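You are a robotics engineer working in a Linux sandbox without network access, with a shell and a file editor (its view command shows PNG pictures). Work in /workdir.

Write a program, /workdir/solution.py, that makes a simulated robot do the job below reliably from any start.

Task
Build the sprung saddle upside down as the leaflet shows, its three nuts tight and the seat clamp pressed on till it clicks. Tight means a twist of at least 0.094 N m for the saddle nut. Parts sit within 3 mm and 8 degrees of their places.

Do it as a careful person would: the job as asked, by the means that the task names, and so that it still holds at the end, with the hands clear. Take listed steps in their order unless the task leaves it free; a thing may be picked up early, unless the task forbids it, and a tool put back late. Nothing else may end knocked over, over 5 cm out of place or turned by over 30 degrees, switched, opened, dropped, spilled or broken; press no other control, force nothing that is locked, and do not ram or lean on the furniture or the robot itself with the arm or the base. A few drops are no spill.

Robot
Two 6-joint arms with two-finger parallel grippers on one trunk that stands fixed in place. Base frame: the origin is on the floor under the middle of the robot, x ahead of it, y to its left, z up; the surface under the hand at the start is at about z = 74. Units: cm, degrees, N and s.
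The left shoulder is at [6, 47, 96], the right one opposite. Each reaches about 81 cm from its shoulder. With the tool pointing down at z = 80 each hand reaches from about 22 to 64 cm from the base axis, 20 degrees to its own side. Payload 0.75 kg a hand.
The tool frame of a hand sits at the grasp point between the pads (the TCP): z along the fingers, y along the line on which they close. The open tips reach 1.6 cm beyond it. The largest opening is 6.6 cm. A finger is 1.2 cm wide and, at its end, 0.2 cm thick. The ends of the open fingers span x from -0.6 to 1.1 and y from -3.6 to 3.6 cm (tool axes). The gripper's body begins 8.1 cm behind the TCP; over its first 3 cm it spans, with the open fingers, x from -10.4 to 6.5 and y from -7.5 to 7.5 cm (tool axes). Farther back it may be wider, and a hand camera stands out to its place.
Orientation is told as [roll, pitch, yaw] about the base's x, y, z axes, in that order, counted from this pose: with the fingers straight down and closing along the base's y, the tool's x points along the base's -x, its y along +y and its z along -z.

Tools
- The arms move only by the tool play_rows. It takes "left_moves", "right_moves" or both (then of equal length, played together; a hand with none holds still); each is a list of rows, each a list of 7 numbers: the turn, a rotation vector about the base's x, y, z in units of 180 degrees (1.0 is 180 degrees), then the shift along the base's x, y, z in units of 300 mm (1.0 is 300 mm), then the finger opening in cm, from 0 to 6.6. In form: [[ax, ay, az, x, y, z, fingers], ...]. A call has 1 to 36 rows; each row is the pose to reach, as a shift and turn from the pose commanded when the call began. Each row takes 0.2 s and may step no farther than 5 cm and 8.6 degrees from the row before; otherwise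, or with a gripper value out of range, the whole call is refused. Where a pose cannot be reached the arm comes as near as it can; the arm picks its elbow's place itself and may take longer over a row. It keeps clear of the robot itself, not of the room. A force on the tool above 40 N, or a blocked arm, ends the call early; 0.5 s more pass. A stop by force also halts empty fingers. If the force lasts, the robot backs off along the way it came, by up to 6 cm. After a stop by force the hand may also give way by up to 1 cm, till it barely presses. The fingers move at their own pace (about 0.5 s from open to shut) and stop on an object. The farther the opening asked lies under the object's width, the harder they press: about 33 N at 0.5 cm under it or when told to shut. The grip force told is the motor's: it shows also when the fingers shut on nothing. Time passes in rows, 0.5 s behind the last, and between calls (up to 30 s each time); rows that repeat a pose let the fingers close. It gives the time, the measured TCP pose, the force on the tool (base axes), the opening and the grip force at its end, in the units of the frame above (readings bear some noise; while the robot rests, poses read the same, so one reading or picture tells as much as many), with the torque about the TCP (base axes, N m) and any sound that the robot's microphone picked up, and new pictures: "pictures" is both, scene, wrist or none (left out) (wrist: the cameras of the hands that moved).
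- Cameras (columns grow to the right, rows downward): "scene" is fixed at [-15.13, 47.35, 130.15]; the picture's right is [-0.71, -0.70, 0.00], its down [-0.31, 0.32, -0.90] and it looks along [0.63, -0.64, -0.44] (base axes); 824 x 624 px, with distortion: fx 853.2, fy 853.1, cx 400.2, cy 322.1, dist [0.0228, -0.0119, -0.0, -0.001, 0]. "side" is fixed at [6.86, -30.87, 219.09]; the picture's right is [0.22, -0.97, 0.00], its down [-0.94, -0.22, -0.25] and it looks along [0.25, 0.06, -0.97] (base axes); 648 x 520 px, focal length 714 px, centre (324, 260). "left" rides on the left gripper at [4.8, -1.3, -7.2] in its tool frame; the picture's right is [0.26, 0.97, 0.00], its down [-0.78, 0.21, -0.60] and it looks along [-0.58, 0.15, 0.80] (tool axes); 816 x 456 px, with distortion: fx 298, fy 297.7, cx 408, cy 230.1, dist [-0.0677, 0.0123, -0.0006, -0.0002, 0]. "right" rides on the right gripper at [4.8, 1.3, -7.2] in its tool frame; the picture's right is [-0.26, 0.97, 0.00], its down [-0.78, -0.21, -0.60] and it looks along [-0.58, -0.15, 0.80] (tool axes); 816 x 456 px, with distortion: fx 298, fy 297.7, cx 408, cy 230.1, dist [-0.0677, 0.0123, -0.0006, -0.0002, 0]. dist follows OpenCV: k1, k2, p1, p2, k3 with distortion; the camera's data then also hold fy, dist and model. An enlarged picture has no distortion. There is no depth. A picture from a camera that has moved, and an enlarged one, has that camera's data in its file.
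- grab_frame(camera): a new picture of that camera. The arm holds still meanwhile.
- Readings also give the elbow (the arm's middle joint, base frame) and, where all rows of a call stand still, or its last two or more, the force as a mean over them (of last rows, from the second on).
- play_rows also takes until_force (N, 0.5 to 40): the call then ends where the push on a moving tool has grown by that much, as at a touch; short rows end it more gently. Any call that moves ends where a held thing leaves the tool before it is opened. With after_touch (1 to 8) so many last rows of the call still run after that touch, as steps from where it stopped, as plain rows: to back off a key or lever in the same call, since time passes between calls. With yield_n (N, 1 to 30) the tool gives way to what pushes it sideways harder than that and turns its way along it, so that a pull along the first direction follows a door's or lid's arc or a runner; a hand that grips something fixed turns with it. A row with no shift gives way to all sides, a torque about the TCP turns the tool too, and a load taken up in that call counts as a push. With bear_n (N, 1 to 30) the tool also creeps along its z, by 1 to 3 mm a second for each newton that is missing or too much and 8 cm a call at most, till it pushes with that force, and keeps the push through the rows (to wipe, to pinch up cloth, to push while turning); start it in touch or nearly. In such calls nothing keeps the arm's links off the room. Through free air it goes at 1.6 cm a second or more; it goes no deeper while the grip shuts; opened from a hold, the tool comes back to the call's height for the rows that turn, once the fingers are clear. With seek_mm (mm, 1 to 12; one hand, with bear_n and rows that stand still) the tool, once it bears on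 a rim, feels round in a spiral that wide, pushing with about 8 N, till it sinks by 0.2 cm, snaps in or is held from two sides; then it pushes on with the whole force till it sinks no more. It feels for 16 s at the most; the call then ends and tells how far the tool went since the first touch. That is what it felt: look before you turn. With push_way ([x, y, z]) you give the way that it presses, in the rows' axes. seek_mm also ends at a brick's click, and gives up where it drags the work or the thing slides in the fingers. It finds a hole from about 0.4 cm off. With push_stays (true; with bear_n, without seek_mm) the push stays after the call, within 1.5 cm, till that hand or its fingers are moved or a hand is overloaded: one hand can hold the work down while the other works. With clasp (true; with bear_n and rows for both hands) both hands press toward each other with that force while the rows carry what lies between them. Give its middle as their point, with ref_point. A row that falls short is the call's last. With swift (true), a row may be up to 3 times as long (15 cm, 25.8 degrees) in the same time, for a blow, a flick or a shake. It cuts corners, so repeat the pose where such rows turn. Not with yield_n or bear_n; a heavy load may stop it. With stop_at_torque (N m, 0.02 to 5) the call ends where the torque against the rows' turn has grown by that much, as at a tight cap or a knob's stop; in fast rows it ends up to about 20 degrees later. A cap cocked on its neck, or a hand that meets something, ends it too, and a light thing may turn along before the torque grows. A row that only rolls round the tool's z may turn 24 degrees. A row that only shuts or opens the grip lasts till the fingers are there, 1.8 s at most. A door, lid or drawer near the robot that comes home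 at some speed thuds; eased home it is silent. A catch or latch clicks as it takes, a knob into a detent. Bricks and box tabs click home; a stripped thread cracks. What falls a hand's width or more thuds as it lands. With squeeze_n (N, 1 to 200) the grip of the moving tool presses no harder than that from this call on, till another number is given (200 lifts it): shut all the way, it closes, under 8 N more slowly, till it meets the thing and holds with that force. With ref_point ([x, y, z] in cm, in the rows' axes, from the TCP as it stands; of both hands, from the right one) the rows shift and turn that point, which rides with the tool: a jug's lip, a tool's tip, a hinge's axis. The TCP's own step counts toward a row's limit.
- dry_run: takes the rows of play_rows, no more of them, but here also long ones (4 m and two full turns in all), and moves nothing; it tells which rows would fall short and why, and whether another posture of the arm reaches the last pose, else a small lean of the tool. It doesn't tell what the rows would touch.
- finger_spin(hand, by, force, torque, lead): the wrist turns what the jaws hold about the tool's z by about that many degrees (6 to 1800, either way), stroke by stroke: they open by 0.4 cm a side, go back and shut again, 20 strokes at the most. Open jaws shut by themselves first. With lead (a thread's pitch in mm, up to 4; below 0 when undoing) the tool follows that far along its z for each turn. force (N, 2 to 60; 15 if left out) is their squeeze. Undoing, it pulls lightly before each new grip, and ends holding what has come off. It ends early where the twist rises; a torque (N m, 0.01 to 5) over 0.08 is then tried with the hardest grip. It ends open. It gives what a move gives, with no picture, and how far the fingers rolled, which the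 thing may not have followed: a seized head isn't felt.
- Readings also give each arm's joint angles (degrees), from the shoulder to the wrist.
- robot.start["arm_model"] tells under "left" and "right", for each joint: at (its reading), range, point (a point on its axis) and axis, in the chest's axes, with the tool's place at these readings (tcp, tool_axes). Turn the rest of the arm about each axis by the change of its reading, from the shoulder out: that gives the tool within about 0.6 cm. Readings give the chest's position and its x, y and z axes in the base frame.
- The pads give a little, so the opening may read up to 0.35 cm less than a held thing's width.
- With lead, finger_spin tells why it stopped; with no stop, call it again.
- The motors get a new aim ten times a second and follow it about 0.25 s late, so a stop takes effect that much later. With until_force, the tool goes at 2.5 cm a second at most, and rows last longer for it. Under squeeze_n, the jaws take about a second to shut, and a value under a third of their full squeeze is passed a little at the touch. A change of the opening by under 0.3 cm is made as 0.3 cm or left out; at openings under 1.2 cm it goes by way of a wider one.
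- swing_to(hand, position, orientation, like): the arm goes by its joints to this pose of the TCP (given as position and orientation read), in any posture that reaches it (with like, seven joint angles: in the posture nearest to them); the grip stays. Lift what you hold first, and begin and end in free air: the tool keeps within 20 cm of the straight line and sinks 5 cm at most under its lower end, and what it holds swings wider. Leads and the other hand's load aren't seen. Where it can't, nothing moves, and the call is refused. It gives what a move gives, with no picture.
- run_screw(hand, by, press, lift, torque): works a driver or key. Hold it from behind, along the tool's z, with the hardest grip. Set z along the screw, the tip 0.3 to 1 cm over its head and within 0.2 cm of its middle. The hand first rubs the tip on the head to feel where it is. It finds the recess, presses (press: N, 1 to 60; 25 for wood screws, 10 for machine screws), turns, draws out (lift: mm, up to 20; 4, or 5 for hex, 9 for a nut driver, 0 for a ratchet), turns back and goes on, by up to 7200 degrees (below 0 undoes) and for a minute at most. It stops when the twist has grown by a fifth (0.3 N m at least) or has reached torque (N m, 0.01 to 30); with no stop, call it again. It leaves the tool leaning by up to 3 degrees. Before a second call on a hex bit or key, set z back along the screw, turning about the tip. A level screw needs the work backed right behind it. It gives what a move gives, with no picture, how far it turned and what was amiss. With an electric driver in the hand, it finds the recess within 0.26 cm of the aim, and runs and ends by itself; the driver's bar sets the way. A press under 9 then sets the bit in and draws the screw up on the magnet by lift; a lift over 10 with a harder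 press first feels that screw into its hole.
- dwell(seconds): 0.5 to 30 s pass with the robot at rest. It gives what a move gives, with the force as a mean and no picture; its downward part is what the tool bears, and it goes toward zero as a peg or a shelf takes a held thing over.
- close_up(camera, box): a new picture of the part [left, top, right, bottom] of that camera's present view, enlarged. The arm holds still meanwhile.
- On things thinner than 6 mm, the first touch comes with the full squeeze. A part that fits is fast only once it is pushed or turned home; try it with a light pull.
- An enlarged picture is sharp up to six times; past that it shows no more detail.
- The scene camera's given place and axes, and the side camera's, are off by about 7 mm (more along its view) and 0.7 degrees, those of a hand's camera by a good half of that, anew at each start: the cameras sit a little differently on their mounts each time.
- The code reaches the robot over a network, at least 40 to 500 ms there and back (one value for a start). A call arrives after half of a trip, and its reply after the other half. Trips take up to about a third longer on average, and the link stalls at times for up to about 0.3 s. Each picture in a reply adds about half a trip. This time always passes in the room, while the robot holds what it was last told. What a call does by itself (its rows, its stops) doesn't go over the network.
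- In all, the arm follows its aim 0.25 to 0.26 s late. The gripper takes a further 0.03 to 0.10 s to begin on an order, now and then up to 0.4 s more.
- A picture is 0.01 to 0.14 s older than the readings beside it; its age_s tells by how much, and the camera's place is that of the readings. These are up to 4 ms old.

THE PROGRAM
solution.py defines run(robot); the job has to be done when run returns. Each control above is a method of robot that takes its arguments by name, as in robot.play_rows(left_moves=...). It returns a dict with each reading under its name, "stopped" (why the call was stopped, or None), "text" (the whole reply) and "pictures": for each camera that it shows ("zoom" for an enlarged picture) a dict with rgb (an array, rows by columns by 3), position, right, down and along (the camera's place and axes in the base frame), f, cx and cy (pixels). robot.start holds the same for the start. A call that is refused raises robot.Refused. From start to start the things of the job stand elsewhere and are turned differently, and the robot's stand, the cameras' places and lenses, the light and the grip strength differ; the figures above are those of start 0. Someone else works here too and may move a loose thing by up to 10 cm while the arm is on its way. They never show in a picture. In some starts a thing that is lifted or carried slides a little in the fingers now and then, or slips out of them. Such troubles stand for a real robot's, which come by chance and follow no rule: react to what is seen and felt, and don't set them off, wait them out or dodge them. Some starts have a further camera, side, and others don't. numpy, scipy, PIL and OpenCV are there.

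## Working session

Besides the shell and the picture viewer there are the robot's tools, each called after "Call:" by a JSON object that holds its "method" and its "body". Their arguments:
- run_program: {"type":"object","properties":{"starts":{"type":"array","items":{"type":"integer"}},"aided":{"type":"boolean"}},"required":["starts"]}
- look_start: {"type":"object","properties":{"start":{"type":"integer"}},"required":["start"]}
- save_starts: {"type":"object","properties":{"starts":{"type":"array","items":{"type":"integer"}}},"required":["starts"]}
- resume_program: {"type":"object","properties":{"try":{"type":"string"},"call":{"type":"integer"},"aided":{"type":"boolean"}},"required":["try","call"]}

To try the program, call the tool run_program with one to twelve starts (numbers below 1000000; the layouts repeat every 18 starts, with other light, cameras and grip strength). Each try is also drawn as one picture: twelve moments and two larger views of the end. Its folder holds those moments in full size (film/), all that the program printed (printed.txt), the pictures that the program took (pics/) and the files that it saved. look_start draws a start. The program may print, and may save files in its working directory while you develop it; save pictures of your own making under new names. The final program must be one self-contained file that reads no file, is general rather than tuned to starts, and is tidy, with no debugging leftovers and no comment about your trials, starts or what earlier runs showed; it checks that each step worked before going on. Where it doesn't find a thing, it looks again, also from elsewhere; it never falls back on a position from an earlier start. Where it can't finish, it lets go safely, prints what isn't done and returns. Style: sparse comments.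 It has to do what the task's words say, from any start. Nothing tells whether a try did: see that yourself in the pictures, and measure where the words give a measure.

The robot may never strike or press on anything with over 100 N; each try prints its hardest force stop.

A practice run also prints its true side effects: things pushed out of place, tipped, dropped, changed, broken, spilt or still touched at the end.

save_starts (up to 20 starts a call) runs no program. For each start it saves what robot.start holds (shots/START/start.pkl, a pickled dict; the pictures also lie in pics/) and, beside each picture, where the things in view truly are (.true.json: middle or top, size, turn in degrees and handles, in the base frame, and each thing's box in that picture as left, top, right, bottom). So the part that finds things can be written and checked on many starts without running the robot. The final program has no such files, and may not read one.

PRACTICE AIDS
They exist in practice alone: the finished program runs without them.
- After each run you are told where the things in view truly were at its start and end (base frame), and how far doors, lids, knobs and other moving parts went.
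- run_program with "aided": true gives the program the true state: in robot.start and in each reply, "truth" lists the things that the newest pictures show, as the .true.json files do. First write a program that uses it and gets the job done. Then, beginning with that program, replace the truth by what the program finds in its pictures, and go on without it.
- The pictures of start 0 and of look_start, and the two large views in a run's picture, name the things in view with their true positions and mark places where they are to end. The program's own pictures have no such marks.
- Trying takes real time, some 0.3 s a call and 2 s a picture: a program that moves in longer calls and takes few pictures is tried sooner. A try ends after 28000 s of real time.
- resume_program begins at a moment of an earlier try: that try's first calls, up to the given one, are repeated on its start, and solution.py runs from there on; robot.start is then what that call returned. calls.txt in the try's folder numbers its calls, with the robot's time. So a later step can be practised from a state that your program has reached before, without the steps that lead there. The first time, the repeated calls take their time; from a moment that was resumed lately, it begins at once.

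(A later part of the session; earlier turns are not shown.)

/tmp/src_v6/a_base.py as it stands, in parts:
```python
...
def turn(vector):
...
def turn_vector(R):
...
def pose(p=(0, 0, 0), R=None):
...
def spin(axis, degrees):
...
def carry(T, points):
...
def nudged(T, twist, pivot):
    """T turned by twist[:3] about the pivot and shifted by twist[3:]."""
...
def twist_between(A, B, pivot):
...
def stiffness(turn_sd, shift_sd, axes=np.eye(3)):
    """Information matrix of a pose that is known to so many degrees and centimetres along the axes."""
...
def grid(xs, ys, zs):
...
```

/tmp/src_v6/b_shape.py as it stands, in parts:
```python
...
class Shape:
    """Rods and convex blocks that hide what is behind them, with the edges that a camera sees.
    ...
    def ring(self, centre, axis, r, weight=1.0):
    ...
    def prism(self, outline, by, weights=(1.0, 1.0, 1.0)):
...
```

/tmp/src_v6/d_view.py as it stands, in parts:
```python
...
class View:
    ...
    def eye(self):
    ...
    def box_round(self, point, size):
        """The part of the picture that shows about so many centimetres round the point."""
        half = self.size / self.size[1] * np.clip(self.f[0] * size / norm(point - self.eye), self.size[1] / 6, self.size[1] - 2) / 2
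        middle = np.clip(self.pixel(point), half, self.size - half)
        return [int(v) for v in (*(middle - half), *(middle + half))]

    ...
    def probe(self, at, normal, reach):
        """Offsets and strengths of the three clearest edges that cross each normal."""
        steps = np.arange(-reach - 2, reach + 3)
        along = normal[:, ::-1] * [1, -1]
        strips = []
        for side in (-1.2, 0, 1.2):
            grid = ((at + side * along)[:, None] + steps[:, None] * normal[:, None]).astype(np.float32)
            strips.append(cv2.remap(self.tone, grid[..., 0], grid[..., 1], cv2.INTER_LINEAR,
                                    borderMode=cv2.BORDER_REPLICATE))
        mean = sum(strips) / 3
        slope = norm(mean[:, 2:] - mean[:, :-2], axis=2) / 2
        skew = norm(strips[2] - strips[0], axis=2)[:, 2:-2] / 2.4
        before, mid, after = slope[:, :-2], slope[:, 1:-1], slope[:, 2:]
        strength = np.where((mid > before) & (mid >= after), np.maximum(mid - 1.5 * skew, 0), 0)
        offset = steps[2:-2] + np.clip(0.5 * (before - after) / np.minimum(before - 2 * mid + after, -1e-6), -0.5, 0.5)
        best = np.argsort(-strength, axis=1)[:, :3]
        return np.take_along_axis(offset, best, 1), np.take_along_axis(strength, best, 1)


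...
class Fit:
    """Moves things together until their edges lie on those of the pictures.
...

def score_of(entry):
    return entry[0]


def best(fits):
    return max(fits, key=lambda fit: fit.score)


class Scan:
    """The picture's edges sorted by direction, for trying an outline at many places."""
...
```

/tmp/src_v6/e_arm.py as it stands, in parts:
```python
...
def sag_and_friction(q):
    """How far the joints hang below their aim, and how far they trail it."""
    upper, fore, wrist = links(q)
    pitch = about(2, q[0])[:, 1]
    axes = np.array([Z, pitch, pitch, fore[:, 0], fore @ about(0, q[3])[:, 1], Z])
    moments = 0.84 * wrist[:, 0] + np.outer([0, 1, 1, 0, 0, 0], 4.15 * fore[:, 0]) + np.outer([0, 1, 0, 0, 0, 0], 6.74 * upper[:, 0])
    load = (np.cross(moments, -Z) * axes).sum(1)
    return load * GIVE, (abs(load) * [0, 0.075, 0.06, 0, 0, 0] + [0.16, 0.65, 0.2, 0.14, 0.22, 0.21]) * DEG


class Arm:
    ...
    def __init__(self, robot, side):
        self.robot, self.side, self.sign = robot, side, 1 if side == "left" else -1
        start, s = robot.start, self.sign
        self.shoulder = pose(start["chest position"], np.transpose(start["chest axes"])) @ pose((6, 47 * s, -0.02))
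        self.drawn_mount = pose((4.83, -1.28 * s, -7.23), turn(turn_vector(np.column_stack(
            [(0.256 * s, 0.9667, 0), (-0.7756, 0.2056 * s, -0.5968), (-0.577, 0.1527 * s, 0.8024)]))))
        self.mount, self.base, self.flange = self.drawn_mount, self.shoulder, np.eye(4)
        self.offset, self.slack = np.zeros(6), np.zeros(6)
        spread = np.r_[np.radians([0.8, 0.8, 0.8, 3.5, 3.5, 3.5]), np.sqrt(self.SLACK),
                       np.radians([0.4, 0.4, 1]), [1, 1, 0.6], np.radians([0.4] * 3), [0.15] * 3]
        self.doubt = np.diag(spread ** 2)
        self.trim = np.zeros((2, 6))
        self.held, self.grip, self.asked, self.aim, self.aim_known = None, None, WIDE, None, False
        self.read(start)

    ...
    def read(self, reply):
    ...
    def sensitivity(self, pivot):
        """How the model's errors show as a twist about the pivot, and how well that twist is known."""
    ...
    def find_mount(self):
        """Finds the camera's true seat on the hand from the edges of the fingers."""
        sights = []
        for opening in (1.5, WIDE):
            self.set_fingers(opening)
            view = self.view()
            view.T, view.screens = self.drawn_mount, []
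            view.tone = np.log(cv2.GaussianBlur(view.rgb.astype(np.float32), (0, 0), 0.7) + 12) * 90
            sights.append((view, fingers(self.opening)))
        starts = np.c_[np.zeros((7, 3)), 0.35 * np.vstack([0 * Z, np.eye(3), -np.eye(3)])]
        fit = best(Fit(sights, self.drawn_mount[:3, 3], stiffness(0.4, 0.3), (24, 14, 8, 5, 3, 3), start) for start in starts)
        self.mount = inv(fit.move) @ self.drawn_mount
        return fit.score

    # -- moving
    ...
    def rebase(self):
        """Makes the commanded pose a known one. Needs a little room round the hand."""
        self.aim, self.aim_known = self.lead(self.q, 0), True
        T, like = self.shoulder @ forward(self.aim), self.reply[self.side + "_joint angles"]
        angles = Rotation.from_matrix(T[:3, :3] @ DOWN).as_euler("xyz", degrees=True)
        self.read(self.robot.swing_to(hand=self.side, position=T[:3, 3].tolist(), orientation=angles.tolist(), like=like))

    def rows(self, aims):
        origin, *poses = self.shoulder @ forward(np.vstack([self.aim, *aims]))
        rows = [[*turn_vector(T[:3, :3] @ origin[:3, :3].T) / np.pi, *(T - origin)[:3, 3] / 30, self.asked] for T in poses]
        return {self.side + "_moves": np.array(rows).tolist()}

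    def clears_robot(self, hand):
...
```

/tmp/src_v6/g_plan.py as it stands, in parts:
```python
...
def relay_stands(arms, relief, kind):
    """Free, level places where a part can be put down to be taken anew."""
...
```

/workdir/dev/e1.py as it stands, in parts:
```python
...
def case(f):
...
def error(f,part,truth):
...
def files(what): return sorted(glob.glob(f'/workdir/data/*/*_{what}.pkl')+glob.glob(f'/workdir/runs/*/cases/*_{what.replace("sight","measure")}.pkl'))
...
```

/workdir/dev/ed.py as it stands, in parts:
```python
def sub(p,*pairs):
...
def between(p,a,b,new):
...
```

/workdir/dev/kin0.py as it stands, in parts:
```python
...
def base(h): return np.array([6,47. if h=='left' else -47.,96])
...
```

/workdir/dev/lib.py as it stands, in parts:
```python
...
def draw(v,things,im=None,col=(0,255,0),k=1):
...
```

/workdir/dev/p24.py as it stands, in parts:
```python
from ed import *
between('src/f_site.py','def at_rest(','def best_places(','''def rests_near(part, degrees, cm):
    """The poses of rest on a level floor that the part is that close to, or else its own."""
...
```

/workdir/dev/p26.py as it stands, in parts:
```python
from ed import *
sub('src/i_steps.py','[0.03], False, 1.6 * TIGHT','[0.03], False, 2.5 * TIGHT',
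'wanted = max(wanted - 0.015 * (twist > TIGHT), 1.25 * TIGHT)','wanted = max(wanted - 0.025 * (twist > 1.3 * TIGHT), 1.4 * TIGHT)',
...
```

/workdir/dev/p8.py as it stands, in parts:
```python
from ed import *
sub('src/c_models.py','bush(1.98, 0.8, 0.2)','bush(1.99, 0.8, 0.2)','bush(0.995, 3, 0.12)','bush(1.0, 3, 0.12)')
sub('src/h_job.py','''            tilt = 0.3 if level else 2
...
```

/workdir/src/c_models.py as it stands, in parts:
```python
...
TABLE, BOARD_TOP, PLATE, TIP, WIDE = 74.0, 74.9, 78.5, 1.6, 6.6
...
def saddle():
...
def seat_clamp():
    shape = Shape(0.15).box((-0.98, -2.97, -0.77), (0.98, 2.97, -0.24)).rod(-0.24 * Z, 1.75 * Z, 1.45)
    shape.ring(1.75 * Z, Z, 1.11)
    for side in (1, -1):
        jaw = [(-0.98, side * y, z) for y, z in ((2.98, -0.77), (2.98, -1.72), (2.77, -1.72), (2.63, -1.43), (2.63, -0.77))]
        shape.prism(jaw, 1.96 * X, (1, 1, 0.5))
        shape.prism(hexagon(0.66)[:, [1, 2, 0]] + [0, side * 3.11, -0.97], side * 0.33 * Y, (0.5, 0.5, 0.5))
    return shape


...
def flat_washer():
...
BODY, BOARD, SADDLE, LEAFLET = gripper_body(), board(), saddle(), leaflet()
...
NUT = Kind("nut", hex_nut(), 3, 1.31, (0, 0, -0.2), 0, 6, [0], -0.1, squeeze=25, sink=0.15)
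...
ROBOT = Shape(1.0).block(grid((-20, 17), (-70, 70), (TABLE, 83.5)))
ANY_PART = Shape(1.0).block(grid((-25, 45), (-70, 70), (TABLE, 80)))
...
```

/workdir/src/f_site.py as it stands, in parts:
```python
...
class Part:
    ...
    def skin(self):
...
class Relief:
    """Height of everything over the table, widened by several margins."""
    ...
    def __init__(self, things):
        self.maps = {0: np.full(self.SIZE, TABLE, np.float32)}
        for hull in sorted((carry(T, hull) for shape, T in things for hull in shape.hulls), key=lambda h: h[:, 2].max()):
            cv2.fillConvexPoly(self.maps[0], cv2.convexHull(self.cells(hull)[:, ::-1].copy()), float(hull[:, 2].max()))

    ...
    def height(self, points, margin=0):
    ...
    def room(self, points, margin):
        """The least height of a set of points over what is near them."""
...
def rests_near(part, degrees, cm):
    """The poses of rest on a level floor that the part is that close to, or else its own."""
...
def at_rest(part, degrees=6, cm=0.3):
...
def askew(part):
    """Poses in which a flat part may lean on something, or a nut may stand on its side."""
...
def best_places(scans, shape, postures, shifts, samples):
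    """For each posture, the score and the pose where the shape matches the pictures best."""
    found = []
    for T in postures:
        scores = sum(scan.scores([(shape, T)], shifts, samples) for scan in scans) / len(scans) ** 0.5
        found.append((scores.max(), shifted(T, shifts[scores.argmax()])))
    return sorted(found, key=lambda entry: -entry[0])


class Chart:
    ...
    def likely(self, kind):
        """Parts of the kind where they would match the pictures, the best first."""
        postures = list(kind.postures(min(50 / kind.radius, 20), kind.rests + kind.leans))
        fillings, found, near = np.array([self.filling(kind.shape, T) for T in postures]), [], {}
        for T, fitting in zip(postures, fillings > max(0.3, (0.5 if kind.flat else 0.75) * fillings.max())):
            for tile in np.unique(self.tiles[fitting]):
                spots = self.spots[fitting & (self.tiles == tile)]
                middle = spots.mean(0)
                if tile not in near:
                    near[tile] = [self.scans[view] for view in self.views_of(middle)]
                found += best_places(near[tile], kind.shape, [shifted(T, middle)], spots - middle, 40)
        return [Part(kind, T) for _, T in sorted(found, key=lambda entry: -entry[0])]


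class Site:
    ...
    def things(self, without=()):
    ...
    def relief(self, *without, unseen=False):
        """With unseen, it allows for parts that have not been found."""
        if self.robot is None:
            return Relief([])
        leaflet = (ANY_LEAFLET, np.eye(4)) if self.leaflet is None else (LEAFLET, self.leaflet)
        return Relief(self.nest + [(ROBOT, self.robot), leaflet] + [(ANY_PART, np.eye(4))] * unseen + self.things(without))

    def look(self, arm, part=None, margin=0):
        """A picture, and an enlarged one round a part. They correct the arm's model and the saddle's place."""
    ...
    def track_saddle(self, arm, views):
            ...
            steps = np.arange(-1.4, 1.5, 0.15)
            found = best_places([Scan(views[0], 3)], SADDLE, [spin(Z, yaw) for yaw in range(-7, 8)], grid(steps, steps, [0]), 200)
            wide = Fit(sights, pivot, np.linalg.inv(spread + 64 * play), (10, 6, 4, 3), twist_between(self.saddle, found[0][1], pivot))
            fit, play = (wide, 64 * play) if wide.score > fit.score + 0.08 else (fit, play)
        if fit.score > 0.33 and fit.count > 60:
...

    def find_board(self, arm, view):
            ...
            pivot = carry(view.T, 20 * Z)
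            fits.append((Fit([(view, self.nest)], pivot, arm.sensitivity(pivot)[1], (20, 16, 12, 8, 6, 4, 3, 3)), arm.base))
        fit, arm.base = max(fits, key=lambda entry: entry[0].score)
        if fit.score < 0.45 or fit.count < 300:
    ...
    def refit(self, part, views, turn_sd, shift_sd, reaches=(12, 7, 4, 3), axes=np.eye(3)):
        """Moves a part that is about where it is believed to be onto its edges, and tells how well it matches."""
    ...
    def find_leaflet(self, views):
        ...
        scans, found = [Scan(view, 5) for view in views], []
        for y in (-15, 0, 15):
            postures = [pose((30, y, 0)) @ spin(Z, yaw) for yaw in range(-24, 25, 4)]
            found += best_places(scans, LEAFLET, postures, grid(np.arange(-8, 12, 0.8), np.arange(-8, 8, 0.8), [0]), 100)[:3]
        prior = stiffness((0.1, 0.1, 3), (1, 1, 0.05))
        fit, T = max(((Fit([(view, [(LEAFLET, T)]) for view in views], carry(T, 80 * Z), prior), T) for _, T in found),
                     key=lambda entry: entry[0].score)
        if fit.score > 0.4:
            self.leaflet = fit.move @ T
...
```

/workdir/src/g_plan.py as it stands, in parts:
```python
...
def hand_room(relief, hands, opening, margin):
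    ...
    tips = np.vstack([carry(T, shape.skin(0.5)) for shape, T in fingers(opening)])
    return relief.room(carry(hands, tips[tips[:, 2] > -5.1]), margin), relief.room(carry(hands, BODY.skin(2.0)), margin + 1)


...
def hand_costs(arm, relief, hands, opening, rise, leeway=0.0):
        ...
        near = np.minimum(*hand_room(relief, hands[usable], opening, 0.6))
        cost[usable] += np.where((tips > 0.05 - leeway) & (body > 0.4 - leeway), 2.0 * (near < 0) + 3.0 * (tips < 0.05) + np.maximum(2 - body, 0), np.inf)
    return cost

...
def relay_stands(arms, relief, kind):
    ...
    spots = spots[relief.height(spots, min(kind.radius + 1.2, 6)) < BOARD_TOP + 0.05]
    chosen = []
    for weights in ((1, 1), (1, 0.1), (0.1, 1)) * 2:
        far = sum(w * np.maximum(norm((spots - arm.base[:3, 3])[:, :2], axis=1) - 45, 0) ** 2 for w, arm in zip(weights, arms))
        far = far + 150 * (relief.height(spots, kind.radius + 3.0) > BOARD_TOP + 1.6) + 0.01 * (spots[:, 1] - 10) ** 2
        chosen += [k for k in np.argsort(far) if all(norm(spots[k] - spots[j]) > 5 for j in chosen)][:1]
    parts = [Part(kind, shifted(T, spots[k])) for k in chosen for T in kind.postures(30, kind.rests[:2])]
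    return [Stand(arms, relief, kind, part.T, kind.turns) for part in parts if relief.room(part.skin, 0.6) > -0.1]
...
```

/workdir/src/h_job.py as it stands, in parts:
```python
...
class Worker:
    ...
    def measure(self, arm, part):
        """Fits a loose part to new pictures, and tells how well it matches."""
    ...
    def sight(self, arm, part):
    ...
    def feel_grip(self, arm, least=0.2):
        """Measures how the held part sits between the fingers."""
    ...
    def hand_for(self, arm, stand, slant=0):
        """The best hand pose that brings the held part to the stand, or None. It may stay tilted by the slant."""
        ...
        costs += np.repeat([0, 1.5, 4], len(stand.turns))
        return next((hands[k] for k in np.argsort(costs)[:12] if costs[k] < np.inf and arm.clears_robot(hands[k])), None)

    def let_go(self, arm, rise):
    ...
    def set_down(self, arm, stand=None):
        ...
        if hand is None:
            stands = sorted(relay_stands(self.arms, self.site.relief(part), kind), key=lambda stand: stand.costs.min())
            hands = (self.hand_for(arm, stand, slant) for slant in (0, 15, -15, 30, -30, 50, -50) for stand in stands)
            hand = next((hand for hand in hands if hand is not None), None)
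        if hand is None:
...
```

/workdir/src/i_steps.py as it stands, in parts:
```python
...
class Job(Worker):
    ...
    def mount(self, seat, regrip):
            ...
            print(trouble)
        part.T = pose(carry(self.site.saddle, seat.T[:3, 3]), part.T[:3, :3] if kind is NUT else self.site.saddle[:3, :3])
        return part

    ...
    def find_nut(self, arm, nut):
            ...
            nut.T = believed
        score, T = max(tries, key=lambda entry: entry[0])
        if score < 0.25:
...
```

View /tmp/m.png

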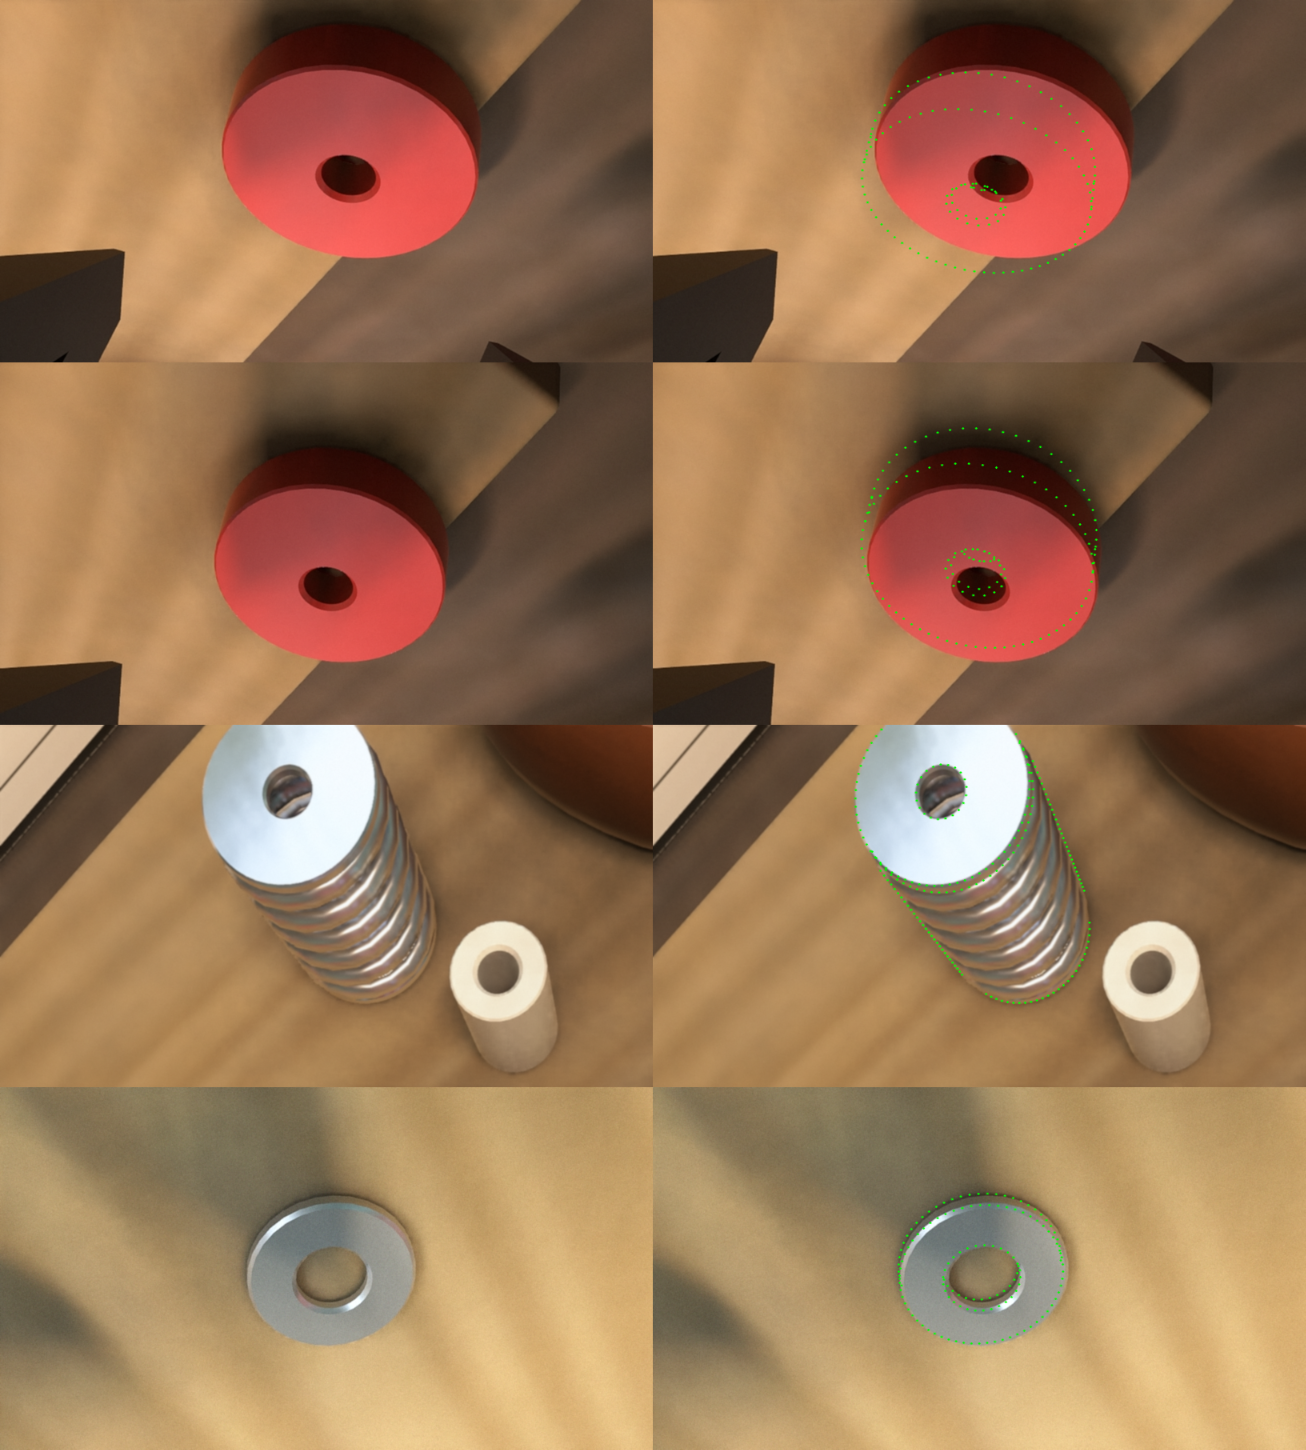

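```bash
cd /workdir; sed -n '/^\[87 /,/^\[138 /p' runs/029_start377/log.txt | cut -c1-150 | head -70; python - <<'E'
import sys; sys.path.insert(0,'dev')
from e1 import *
ims=[]
for f in ('029_start377/cases/0093','029_start377/cases/0112'):
    views,arm,site,part,truth,w=case('/workdir/runs/'+f+'_measure.pkl')
    H,I=arm.sensitivity(part.place); print('sd',np.sqrt(np.diag(np.linalg.inv(I))))
    ims.append(draw(views[0],site.nest+site.things()))
    for T in [part.T]:
        p=Part(part.kind,T)
        for sd in (.15,.5):
            p.T=T; site.parts=[q for q in site.parts if q is not part]
            s=site.refit(p,[views[0]],(1,1,10),(.6,.6,sd),(16,12,7,4,3)); print(s,p.place-part.place)
            s=site.refit(p,[views[1]],(1,1,5),(.2,.2,sd),(10,6,4,3)); print('  ',s,p.place-part.place)
cv2.imwrite('/tmp/m.png',np.vstack(ims)[:,:,::-1])
E
```

```text
[87 151s] CHECKPOINT 1 cushion on the left stud cpu 40
[90 156s]   pick left cushion [13.72 28.61 75.3 ] yaw -0 tilt 0.0 err [0.02 0.01 0.  ] yaw -90.0 tilt 0 lean 35 q [-22.  52.  73. -41.  40.  85.]
[92 160s]       reg left board 0.57 113 [-0.09 -0.06 -0.17] [-0.9 -5.1  0.9] chi 0.5
[93 160s]       reg left saddle 0.61 92 [-0.03 -0.01  0.09] [-1.2 -0.5  0.4] chi 0.3
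[93 160s]    sight 0.2 sight cushion [13.72 28.61 75.3 ] yaw -0 tilt 0.0 err [0.02 0.01 0.  ] yaw -90.0 tilt 0
[93 160s] >> the cushion is not where it was
[93 160s]   recover
[96 165s]   survey ['left'] [ 0.72 15.61] [25.   41.61] 99 4
[98 170s]       reg left board 0.91 119 [-0.    0.01  0.32] [-2.4  0.3 -0. ] chi 0.2
[98 170s]       reg left saddle 0.0 0 [0. 0. 0.] [0. 0. 0.] chi 0.0
[100 174s]       reg left board 0.51 261 [-0.09 -0.19  0.02] [ 1.7 -0.9  0.9] chi 2.8
[100 174s]       reg left saddle 0.62 425 [-0.    0.08 -0.13] [ 0.8 -2.5  0. ] chi 2.3
[102 178s]       reg left board 0.82 154 [-0.06  0.07  0.03] [-0.7 -0.5 -0.1] chi 1.8
[102 178s]       reg left saddle 0.0 0 [0. 0. 0.] [0. 0. 0.] chi 0.0
[104 181s]       reg left board 0.87 338 [ 0.08 -0.04  0.14] [0.5 0.6 0.1] chi 2.6
[104 181s]       reg left saddle 0.66 297 [-0.    0.01  0.15] [-1.3  0.4 -0. ] chi 1.9
[104 181s]   find_parts cpu 1.0 missing ['cushion'] leaflet (array([29.93, -0.12]), 2)
[104 181s]      doubtful 2
[106 185s]       reg left board 0.91 174 [-0.2   0.11  0.11] [-0.7 -1.3 -0.1] chi 6.4
[107 185s]       reg left saddle 0.62 276 [ 0.02  0.02 -0.06] [ 0.6  0.1 -0.2] chi 0.6
[107 185s]    sight 0.71 find_parts cushion [13.69 28.6  75.33] yaw 60 tilt 0.2 err [-0.01  0.    0.03] yaw -90.0 tilt 0
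[109 185s]   pick left cushion [13.69 28.6  75.33] yaw 60 tilt 0.2 err [-0.01  0.    0.03] yaw -90.0 tilt 0 lean 35 q [-22.  52.  73. -41.  40.  85.]
[111 190s]       reg left board 0.46 70 [-0.04 -0.06  0.1 ] [0.7 0.1 0.6] chi 0.8
[112 190s]       reg left saddle 0.61 78 [-0.02 -0.    0.1 ] [-0.1 -0.3  0.3] chi 0.3
[112 190s]    sight 0.28 sight cushion [13.69 28.6  75.33] yaw 60 tilt 0.2 err [-0.01  0.    0.03] yaw -90.0 tilt 0
[112 190s] >> the cushion is not where it was
[112 190s]   recover
[115 195s]   survey ['left'] [ 0.69 15.6 ] [25.  41.6] 99 4
[117 200s]       reg left board 0.64 158 [-0.03  0.05 -0.08] [0.3 0.4 0.1] chi 1.1
[117 200s]       reg left saddle 0.0 0 [0. 0. 0.] [0. 0. 0.] chi 0.0
[119 205s]       reg left board 0.54 203 [-0.02 -0.13  0.04] [ 0.8 -0.4  0.2] chi 1.5
[119 205s]       reg left saddle 0.0 0 [0. 0. 0.] [0. 0. 0.] chi 0.0
[121 210s]       reg left board 0.89 181 [-0.19  0.14  0.05] [-0.8 -1.1  0.4] chi 6.2
[121 210s]       reg left saddle 0.0 0 [0. 0. 0.] [0. 0. 0.] chi 0.0
[123 215s]       reg left board 0.73 211 [-0.23 -0.17  0.  ] [ 0.9 -1.8 -0. ] chi 9.1
[123 215s]       reg left saddle 0.73 100 [ 0.01  0.01 -0.22] [ 0.1 -0.2 -0. ] chi 0.2
[123 215s]   find_parts cpu 1.0 missing ['cushion'] leaflet (array([29.93, -0.12]), 2)
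[123 215s]      doubtful 2
[125 221s]       reg left board 0.89 168 [-0.12  0.02 -0.1 ] [0.4 0.5 0.7] chi 5.8
[126 221s]       reg left saddle 0.0 0 [0. 0. 0.] [0. 0. 0.] chi 0.0
[126 221s]    sight 0.67 find_parts cushion [13.72 28.67 75.3 ] yaw -0 tilt 0.1 err [ 0.02  0.07 -0.  ] yaw -90.0 tilt 0
[128 221s]   pick left cushion [13.72 28.67 75.3 ] yaw -0 tilt 0.1 err [ 0.02  0.07 -0.  ] yaw -90.0 tilt 0 lean 35 q [-22.  52.  72. -41.  41.  85.]
[130 228s]       reg left board 0.72 82 [ 0.02 -0.12 -0.05] [ 0.5 -0.2  0.6] chi 1.4
[131 228s]       reg left saddle 0.64 79 [-0.01  0.    0.06] [-0.9 -0.2  0.1] chi 0.7
[131 228s]    sight 0.46 sight cushion [13.73 28.52 75.33] yaw 18 tilt 0.1 err [ 0.03 -0.08  0.03] yaw -90.0 tilt 0
[132 230s]      settled 1 [[0.9, -0.2, 0.8]]
[133 232s]      settled 1 [[0.2, -0.2, 1.5]]
[137 236s]       reg left board 0.7 16 [ 0.   -0.03  0.  ] [ 0.2 -0.   0.2] chi 0.2
[138 236s]       reg left saddle 0.0 0 [0. 0. 0.] [0. 0. 0.] chi 0.0
sd [0.   0.   0.   0.05 0.23 0.08]
0.13055421774896678 [0.2  0.27 0.01]
   0.09062537108800071 [0.16 0.32 0.04]
0.4338336482083582 [0.03 0.95 0.17]
   0.47473212830114975 [-0.03  1.04  0.27]
sd [0.   0.   0.   0.06 0.07 0.06]
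0.6765318815758953 [ 0.19 -0.15  0.16]
   0.47876534462485654 [ 0.2  -0.15  0.17]
0.687396816434436 [ 0.17 -0.11  0.2 ]
   0.6784492983913429 [ 0.17 -0.05  0.23]
```

View /tmp/m.png

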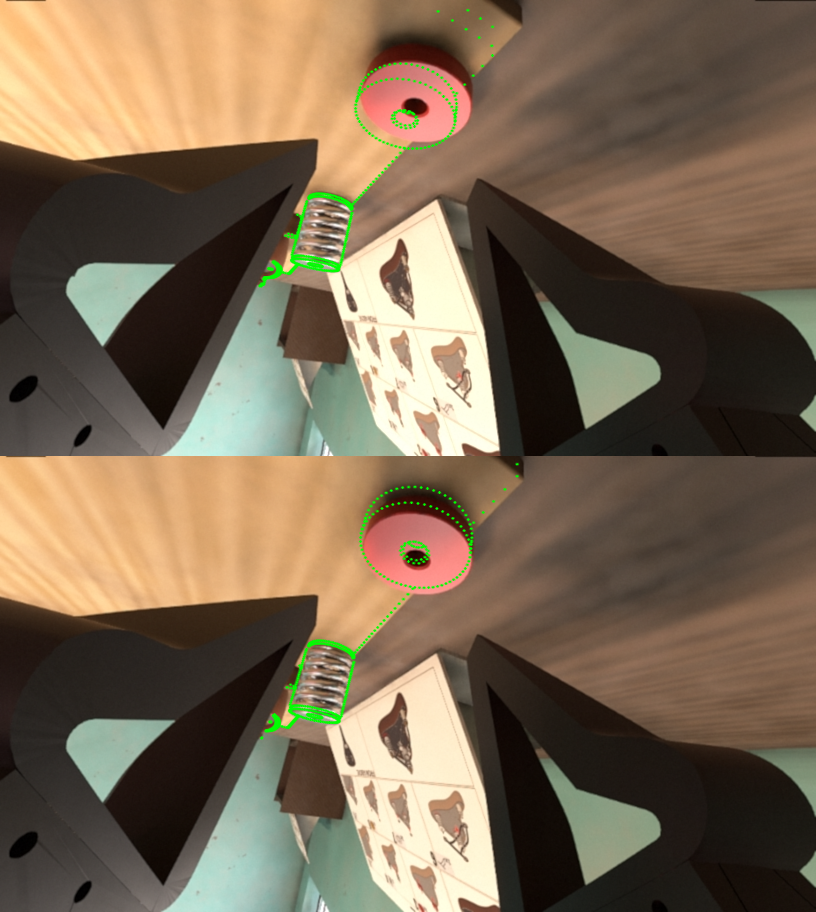

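```bash
cd /workdir; python - <<'E'
import sys; sys.path.insert(0,'dev')
from ed import *
between('src/h_job.py',"    def measure(self, arm, part):","    def sight(",'''    def measure(self, arm, part):
        """Fits a loose part to new pictures, and tells how well it matches."""
        whole, close = self.site.look(arm, part, 2.5)
        kind, believed = part.kind, part.T

        def fit_from(T, free=False):
            part.T = T
            self.site.refit(part, [whole], (3, 3, 10), (0.6, 0.6, 0.4 if free else 0.15))
            rest = part.T if free else at_rest(part)
            level, part.T = rest is not part.T, rest
            tilt, rise = (0.3, 0.03) if level else (2, 0.3 if free else 0.1)
            score = self.site.refit(part, [close], (tilt, tilt, 5), (0.2, 0.2, rise), (10, 6, 4, 3))
            found, part.T = part.T, believed
            return score + 0.04 * level - 0.04 * free, found

        rests, rolls = rests_near(part, 35, 0.6), {NUT: (0, 20, 40), CLAMP: (0, 9, -9)}.get(kind, [0])
        tries = [fit_from(T) for T in [believed] + [rest @ spin(Z, roll) for rest in rests for roll in rolls]]
        if max(map(score_of, tries)) < 0.54:
            scan, steps = Scan(close, 6), np.arange(-1.5, 1.6, 0.1)
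            turned = [nudged(believed, np.r_[yaw * DEG * Z, 0 * Z], part.place) for yaw in range(-24, 25, 6)]
            for postures in (turned + rests, askew(part)):
                found = best_places([scan], kind.shape, postures, grid(steps, steps, [0]), 80)
                tries += [fit_from(T, free) for _, T in found[:3] for free in (False, True)]
        score, T = max(tries, key=score_of)
        part.T = T if score > 0.32 else believed
        return score

''')
E
python dev/e1.py sight "" "" > /tmp/e1b.txt 2>&1; diff /tmp/e1.txt /tmp/e1b.txt
```

```text
6d5
< 022_start0/cases/0110_measure.pkl cushion 0.44 [0.11 0.   0.02] 0.1
14c13
< 029_start368/cases/0486_measure.pkl washer 0.4 [ 0.01 -0.    0.  ] 0.1
---
> 029_start368/cases/0486_measure.pkl washer 0.4 [-0.03 -0.07  0.13] 1.9
16,17c15,16
< 029_start377/cases/0093_measure.pkl cushion 0.21 [0.02 0.01 0.  ] 0.0
< 029_start377/cases/0112_measure.pkl cushion 0.28 [-0.01  0.    0.03] 0.2
---
> 029_start377/cases/0093_measure.pkl cushion 0.67 [-0.07  1.2   0.37] 0.2
> 029_start377/cases/0112_measure.pkl cushion 0.65 [ 0.16 -0.05  0.26] 0.2
20c19
< 029_start377/cases/0286_measure.pkl spacer 0.48 [ 0.   -0.36  0.01] -0.1
---
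> 029_start377/cases/0286_measure.pkl spacer 0.63 [ 0.13 -0.34  0.12] -0.4
25c24
< 031_start16/cases/0184_measure.pkl spring 0.3 [-0.01 -0.03  0.  ] 0.0
---
> 031_start16/cases/0184_measure.pkl spring 0.43 [ 0.32 -0.09 -0.1 ] 4.6
27d25
< 031_start4/cases/0148_measure.pkl washer 0.41 [ 0.05 -0.01 -0.  ] 0.0
34,41c32,39
< 031_start8/cases/0317_measure.pkl nut 0.59 [-0.05 -0.01 -0.06] -12.7
< cushion 92 score [0.04 0.51 0.68] xy [0.05 0.11 8.85] z [-0.04  0.    0.03  0.05  0.14] tilt [0.16 0.23 0.57] cpu 0.11
< spring 112 score [0.07 0.53 0.66] xy [0.07 0.15 9.01] z [-0.06 -0.04 -0.01  0.02  0.06] tilt [0.14 0.31 0.44] cpu 0.08
< spacer 40 score [0.05 0.6  0.74] xy [0.04 0.1  5.45] z [-0.04  0.01  0.02  0.03  0.04] tilt [0.05 0.17 0.31] cpu 0.06
< rail frame 30 score [0.62 0.65 0.73] xy [0.06 0.08 0.09] z [0.02 0.06 0.12 0.16 0.19] tilt [0.28 0.71 0.85] cpu 0.09
< washer 84 score [0.4  0.46 0.53] xy [0.05 0.08 0.13] z [-0.03 -0.02  0.    0.01  0.02] tilt [0.06 0.14 0.18] cpu 0.29
< nut 191 score [0.18 0.6  0.67] xy [0.05 0.08 8.59] z [-0.58  0.01  0.02  0.04  0.15] tilt [ 0.08  0.4  29.  ] cpu 0.24
< seat clamp 78 score [0.1  0.52 0.59] xy [ 0.05  0.12 29.9 ] z [-0.22 -0.05  0.02  0.04  0.12] tilt [0.12 0.32 9.9 ] cpu 0.28
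---
> 031_start8/cases/0317_measure.pkl nut 0.59 [-0.06 -0.02 -0.1 ] -12.5
> cushion 92 score [0.04 0.58 0.69] xy [0.05 0.12 8.85] z [-0.04  0.    0.04  0.11  0.37] tilt [0.18 0.24 0.78] cpu 0.13
> spring 112 score [0.07 0.53 0.66] xy [0.07 0.15 9.01] z [-0.14 -0.04 -0.01  0.02  0.06] tilt [0.14 0.31 4.57] cpu 0.09
> spacer 40 score [0.05 0.62 0.74] xy [0.04 0.09 5.45] z [-0.04  0.01  0.02  0.03  0.12] tilt [0.06 0.22 2.25] cpu 0.07
> rail frame 30 score [0.62 0.65 0.73] xy [0.06 0.08 0.09] z [0.02 0.06 0.12 0.16 0.19] tilt [0.28 0.71 0.85] cpu 0.1
> washer 84 score [0.4  0.46 0.53] xy [0.05 0.08 0.13] z [-0.03 -0.02  0.    0.02  0.16] tilt [0.07 0.15 2.49] cpu 0.37
> nut 191 score [0.18 0.6  0.67] xy [0.05 0.08 8.59] z [-0.58  0.01  0.02  0.04  0.15] tilt [ 0.08  0.4  29.  ] cpu 0.27
> seat clamp 78 score [0.1  0.53 0.59] xy [ 0.05  0.12 29.9 ] z [-0.22 -0.05  0.02  0.04  0.12] tilt [0.12 0.32 9.9 ] cpu 0.31
```

```bash
cd /workdir; sed -i 's/return score + 0.04 \* level - 0.04 \* free, found/return score + 0.04 * level - 0.08 * free, found/' src/h_job.py
cat > dev/w1.py <<'E'
from e1 import *
C={w:[] for w in ('sight','feel_grip')}
for w in C:
    for f in files(w):
        if '/runs/0' not in f: continue
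        c=case(f)
        if c[3].kind is WASHER: C[w].append((f,c,c[3].T,c[1].grip))
    C[w]=C[w][::max(1,len(C[w])//45)]
print({w:len(C[w]) for w in C})
def shape(R,r,ch,chi,wr,wf):
    face,rim,bore=.1*Z,(.1-ch)*Z,(.1-chi)*Z
    s=Shape(.1,(r,2*bore[2])).rod(-rim,rim,R,rims=(wr,wr),flank=0).rod(-face,face,R-ch,r+chi,rims=(wf,wf),flank=0)
    return s.ring(bore,Z,r,1).ring(-bore,Z,r,1) if chi else s
V={'old':flat_washer()}
for a in eval(sys.argv[1]): V[str(a)]=shape(*a)
for name,s in V.items():
    WASHER.shape=s; out=name+' '
    for w in C:
        R=[]
        for f,(views,arm,site,part,truth,job),T,g in C[w]:
            part.T=T; arm.grip=g
            try: sc=job.measure(arm,part) if w=='sight' else job.feel_grip(arm,-9)[0]
            except Trouble: continue
            e,dt=error(f,part,truth); R.append([sc,norm(e[:2]),e[2],abs(dt)])
        R=np.array(R); out+=f"| {w} sc {np.percentile(R[:,0],[0,10,50])} xy {np.nanpercentile(R[:,1],[50,90])} z {np.nanpercentile(R[:,2],[10,50,90])} tilt {np.nanpercentile(R[:,3],[50,90,100])}"
    print(out,flush=True)
E
time python dev/w1.py "[(1.0,.43,.05,.05,1,1),(1.0,.43,.05,.05,1,0),(.99,.44,.04,0,1,0),(1.0,.44,.08,.06,1,.5)]"
```

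```text
{'sight': 72, 'feel_grip': 57}
old | sight sc [0.4  0.46 0.52] xy [0.05 0.08] z [-0.02  0.    0.01] tilt [0.06 0.15 0.88]| feel_grip sc [0.41 0.48 0.61] xy [0.07 0.12] z [-0.02  0.05  0.12] tilt [0.35 0.91 4.26]
(1.0, 0.43, 0.05, 0.05, 1, 1) | sight sc [0.3  0.48 0.53] xy [0.05 0.07] z [0.01 0.02 0.03] tilt [0.12 0.28 0.97]| feel_grip sc [0.4  0.48 0.54] xy [0.07 0.14] z [0.03 0.08 0.14] tilt [0.42 0.93 2.09]
(1.0, 0.43, 0.05, 0.05, 1, 0) | sight sc [0.35 0.46 0.56] xy [0.06 0.19] z [-0.33  0.01  0.02] tilt [0.13 1.24 2.24]| feel_grip sc [0.42 0.44 0.56] xy [0.06 0.28] z [-0.13  0.02  0.09] tilt [0.39 0.82 1.66]
(0.99, 0.44, 0.04, 0, 1, 0) | sight sc [0.43 0.47 0.5 ] xy [0.05 0.14] z [-0.24  0.    0.04] tilt [0.09 0.59 2.1 ]| feel_grip sc [0.48 0.52 0.58] xy [0.12 0.2 ] z [-0.13  0.07  0.15] tilt [0.48 1.02 2.53]
(1.0, 0.44, 0.08, 0.06, 1, 0.5) | sight sc [0.24 0.35 0.41] xy [0.07 0.12] z [-0.01  0.    0.02] tilt [ 0.05  0.25 44.21]| feel_grip sc [0.27 0.3  0.35] xy [0.21 0.34] z [-0.18 -0.04  0.12] tilt [1.31 3.51 6.45]
real	6m29.198s
user	6m23.807s
sys	0m3.083s
```

```bash
cd /workdir; python - <<'E'
import sys; sys.path.insert(0,'dev')
from ed import *
sub('src/c_models.py',
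"""        jaw = [(-0.98, side * y, z) for y, z in ((2.98, -0.77), (2.98, -1.72), (2.77, -1.72), (2.63, -1.43), (2.63, -0.77))]
        shape.prism(jaw, 1.96 * X, (1, 1, 0.5))
""","""        shape.prism([(-0.98, side * y, z) for y, z in jaw], 1.96 * X, (1, 1, 0.5))
""",
"""    shape.ring(1.75 * Z, Z, 1.11)
""","""    shape.ring(1.75 * Z, Z, 1.11)
    jaw = (2.98, -0.77), (2.98, -1.72), (2.77, -1.72), (2.63, -1.43), (2.63, -0.77)
""")
sub('src/d_view.py',
"""        half = self.size / self.size[1] * np.clip(self.f[0] * size / norm(point - self.eye), self.size[1] / 6, self.size[1] - 2) / 2
""","""        rows = self.size[1]
        half = self.size / rows * np.clip(self.f[0] * size / norm(point - self.eye), rows / 6, rows - 2) / 2
""",
"""            grid = ((at + side * along)[:, None] + steps[:, None] * normal[:, None]).astype(np.float32)
            strips.append(cv2.remap(self.tone, grid[..., 0], grid[..., 1], cv2.INTER_LINEAR,
""","""            where = ((at + side * along)[:, None] + steps[:, None] * normal[:, None]).astype(np.float32)
            strips.append(cv2.remap(self.tone, where[..., 0], where[..., 1], cv2.INTER_LINEAR,
""",
"""        best = np.argsort(-strength, axis=1)[:, :3]
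        return np.take_along_axis(offset, best, 1), np.take_along_axis(strength, best, 1)
""","""        clearest = np.argsort(-strength, axis=1)[:, :3]
        return np.take_along_axis(offset, clearest, 1), np.take_along_axis(strength, clearest, 1)
""",
"""def score_of(entry):
    return entry[0]


def best(fits):
    return max(fits, key=lambda fit: fit.score)
""","""def score_of(entry):
    return entry[0]
""")
sub('src/e_arm.py',
"""    moments = 0.84 * wrist[:, 0] + np.outer([0, 1, 1, 0, 0, 0], 4.15 * fore[:, 0]) + np.outer([0, 1, 0, 0, 0, 0], 6.74 * upper[:, 0])
""","""    moments = np.tile(0.84 * wrist[:, 0], (6, 1))
    moments[1:3] += 4.15 * fore[:, 0]
    moments[1] += 6.74 * upper[:, 0]
""",
"""        fit = best(Fit(sights, self.drawn_mount[:3, 3], stiffness(0.4, 0.3), (24, 14, 8, 5, 3, 3), start) for start in starts)
        self.mount = inv(fit.move) @ self.drawn_mount
        return fit.score
""","""        fits = [Fit(sights, self.drawn_mount[:3, 3], stiffness(0.4, 0.3), (24, 14, 8, 5, 3, 3), s) for s in starts]
        self.mount = inv(max(fits, key=lambda fit: fit.score).move) @ self.drawn_mount
""",
"""        self.read(self.robot.swing_to(hand=self.side, position=T[:3, 3].tolist(), orientation=angles.tolist(), like=like))
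""","""        goal = {"position": T[:3, 3].tolist(), "orientation": angles.tolist()}
        self.read(self.robot.swing_to(hand=self.side, like=like, **goal))
""",
"""        rows = [[*turn_vector(T[:3, :3] @ origin[:3, :3].T) / np.pi, *(T - origin)[:3, 3] / 30, self.asked] for T in poses]
""","""        rows = [[*turn_vector(T[:3, :3] @ origin[:3, :3].T) / np.pi, *(T - origin)[:3, 3] / 30, self.asked]
                for T in poses]
""",
"""        self.drawn_mount = pose((4.83, -1.28 * s, -7.23), turn(turn_vector(np.column_stack(
            [(0.256 * s, 0.9667, 0), (-0.7756, 0.2056 * s, -0.5968), (-0.577, 0.1527 * s, 0.8024)]))))
""","""        axes = (0.256 * s, 0.9667, 0), (-0.7756, 0.2056 * s, -0.5968), (-0.577, 0.1527 * s, 0.8024)
        self.drawn_mount = pose((4.83, -1.28 * s, -7.23), turn(turn_vector(np.transpose(axes))))
""")
sub('src/f_site.py',
"""        for hull in sorted((carry(T, hull) for shape, T in things for hull in shape.hulls), key=lambda h: h[:, 2].max()):
""","""        hulls = [carry(T, hull) for shape, T in things for hull in shape.hulls]
        for hull in sorted(hulls, key=lambda hull: hull[:, 2].max()):
""",
"""        return Relief(self.nest + [(ROBOT, self.robot), leaflet] + [(ANY_PART, np.eye(4))] * unseen + self.things(without))
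""","""        fixed = self.nest + [(ROBOT, self.robot), leaflet]
        return Relief(fixed + self.things(without) + [(ANY_PART, np.eye(4))] * unseen)
""",
"""            found = best_places([Scan(views[0], 3)], SADDLE, [spin(Z, yaw) for yaw in range(-7, 8)], grid(steps, steps, [0]), 200)
            wide = Fit(sights, pivot, np.linalg.inv(spread + 64 * play), (10, 6, 4, 3), twist_between(self.saddle, found[0][1], pivot))
""","""            postures = [spin(Z, yaw) for yaw in range(-7, 8)]
            found = best_places([Scan(views[0], 3)], SADDLE, postures, grid(steps, steps, [0]), 200)
            start = twist_between(self.saddle, found[0][1], pivot)
            wide = Fit(sights, pivot, np.linalg.inv(spread + 64 * play), (10, 6, 4, 3), start)
""",
"""            fits.append((Fit([(view, self.nest)], pivot, arm.sensitivity(pivot)[1], (20, 16, 12, 8, 6, 4, 3, 3)), arm.base))
""","""            fit = Fit([(view, self.nest)], pivot, arm.sensitivity(pivot)[1], (20, 16, 12, 8, 6, 4, 3, 3))
            fits.append((fit, arm.base))
""",
"""        for y in (-15, 0, 15):
            postures = [pose((30, y, 0)) @ spin(Z, yaw) for yaw in range(-24, 25, 4)]
            found += best_places(scans, LEAFLET, postures, grid(np.arange(-8, 12, 0.8), np.arange(-8, 8, 0.8), [0]), 100)[:3]
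        prior = stiffness((0.1, 0.1, 3), (1, 1, 0.05))
        fit, T = max(((Fit([(view, [(LEAFLET, T)]) for view in views], carry(T, 80 * Z), prior), T) for _, T in found),
                     key=lambda entry: entry[0].score)
""","""        shifts = grid(np.arange(-8, 12, 0.8), np.arange(-8, 8, 0.8), [0])
        for y in (-15, 0, 15):
            postures = [pose((30, y, 0)) @ spin(Z, yaw) for yaw in range(-24, 25, 4)]
            found += best_places(scans, LEAFLET, postures, shifts, 100)[:3]
        prior = stiffness((0.1, 0.1, 3), (1, 1, 0.05))
        fits = [(Fit([(view, [(LEAFLET, T)]) for view in views], carry(T, 80 * Z), prior), T) for _, T in found]
        fit, T = max(fits, key=lambda entry: entry[0].score)
""",
"return sorted(found, key=lambda entry: -entry[0])\n","return sorted(found, key=score_of, reverse=True)\n",
"for _, T in sorted(found, key=lambda entry: -entry[0])]","for _, T in sorted(found, key=score_of, reverse=True)]")
sub('src/g_plan.py',
"""    return relief.room(carry(hands, tips[tips[:, 2] > -5.1]), margin), relief.room(carry(hands, BODY.skin(2.0)), margin + 1)
""","""    tips, body = carry(hands, tips[tips[:, 2] > -5.1]), carry(hands, BODY.skin(2.0))
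    return relief.room(tips, margin), relief.room(body, margin + 1)
""",
"""        cost[usable] += np.where((tips > 0.05 - leeway) & (body > 0.4 - leeway), 2.0 * (near < 0) + 3.0 * (tips < 0.05) + np.maximum(2 - body, 0), np.inf)
""","""        cramped = 2.0 * (near < 0) + 3.0 * (tips < 0.05) + np.maximum(2 - body, 0)
        cost[usable] += np.where((tips > 0.05 - leeway) & (body > 0.4 - leeway), cramped, np.inf)
""",
"""    chosen = []
    for weights in ((1, 1), (1, 0.1), (0.1, 1)) * 2:
        far = sum(w * np.maximum(norm((spots - arm.base[:3, 3])[:, :2], axis=1) - 45, 0) ** 2 for w, arm in zip(weights, arms))
        far = far + 150 * (relief.height(spots, kind.radius + 3.0) > BOARD_TOP + 1.6) + 0.01 * (spots[:, 1] - 10) ** 2
        chosen += [k for k in np.argsort(far) if all(norm(spots[k] - spots[j]) > 5 for j in chosen)][:1]
""","""    far = np.array([np.maximum(norm((spots - arm.base[:3, 3])[:, :2], axis=1) - 45, 0) ** 2 for arm in arms])
    awkward = 150 * (relief.height(spots, kind.radius + 3.0) > BOARD_TOP + 1.6) + 0.01 * (spots[:, 1] - 10) ** 2
    chosen = []
    for weights in ((1, 1), (1, 0.1), (0.1, 1)) * 2:
        ranked = np.argsort(weights @ far + awkward)
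        chosen += [k for k in ranked if all(norm(spots[k] - spots[j]) > 5 for j in chosen)][:1]
""")
sub('src/h_job.py',
"""            stands = sorted(relay_stands(self.arms, self.site.relief(part), kind), key=lambda stand: stand.costs.min())
            hands = (self.hand_for(arm, stand, slant) for slant in (0, 15, -15, 30, -30, 50, -50) for stand in stands)
""","""            stands = sorted(relay_stands(self.arms, self.site.relief(part), kind), key=lambda s: s.costs.min())
            hands = (self.hand_for(arm, s, slant) for slant in (0, 15, -15, 30, -30, 50, -50) for s in stands)
""",
"""        return next((hands[k] for k in np.argsort(costs)[:12] if costs[k] < np.inf and arm.clears_robot(hands[k])), None)
""","""        usable = [hands[k] for k in np.argsort(costs)[:12] if costs[k] < np.inf]
        return next(filter(arm.clears_robot, usable), None)
""")
sub('src/i_steps.py',
"""        part.T = pose(carry(self.site.saddle, seat.T[:3, 3]), part.T[:3, :3] if kind is NUT else self.site.saddle[:3, :3])
""","""        saddle = self.site.saddle
        part.T = pose(carry(saddle, seat.T[:3, 3]), (part.T if kind is NUT else saddle)[:3, :3])
""",
"score, T = max(tries, key=lambda entry: entry[0])","score, T = max(tries, key=score_of)")
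E
awk 'length>120{print FILENAME": "FNR": "length}' src/*.py; cat src/*.py > /tmp/all.py; python -m pyflakes /tmp/all.py 2>&1 | head; python - <<'E'
import ast,re
s=open('/tmp/all.py').read(); t=ast.parse(s)
names=set()
for n in ast.walk(t):
    if isinstance(n,(ast.FunctionDef,ast.ClassDef)): names.add(n.name)
    if isinstance(n,ast.Name) and isinstance(n.ctx,ast.Store): names.add(n.id)
    if isinstance(n,ast.Attribute) and isinstance(n.ctx,ast.Store): names.add(n.attr)
    if isinstance(n,ast.arg): names.add(n.arg)
loads={n.id for n in ast.walk(t) if isinstance(n,ast.Name) and isinstance(n.ctx,ast.Load)}|{n.attr for n in ast.walk(t) if isinstance(n,ast.Attribute) and isinstance(n.ctx,ast.Load)}
print(sorted(names-loads))
for f in ast.walk(t):
    if isinstance(f,ast.FunctionDef):
        st={n.id for n in ast.walk(f) if isinstance(n,ast.Name) and isinstance(n.ctx,ast.Store)}|{a.arg for a in f.args.args}
        ld={n.id for n in ast.walk(f) if isinstance(n,ast.Name) and isinstance(n.ctx,ast.Load)}
        if st-ld-{'_','self'}: print(f.name,st-ld-{'_'})
E
```

```text
python3.13: No module named pyflakes
['_', '__init__', 'run']
```

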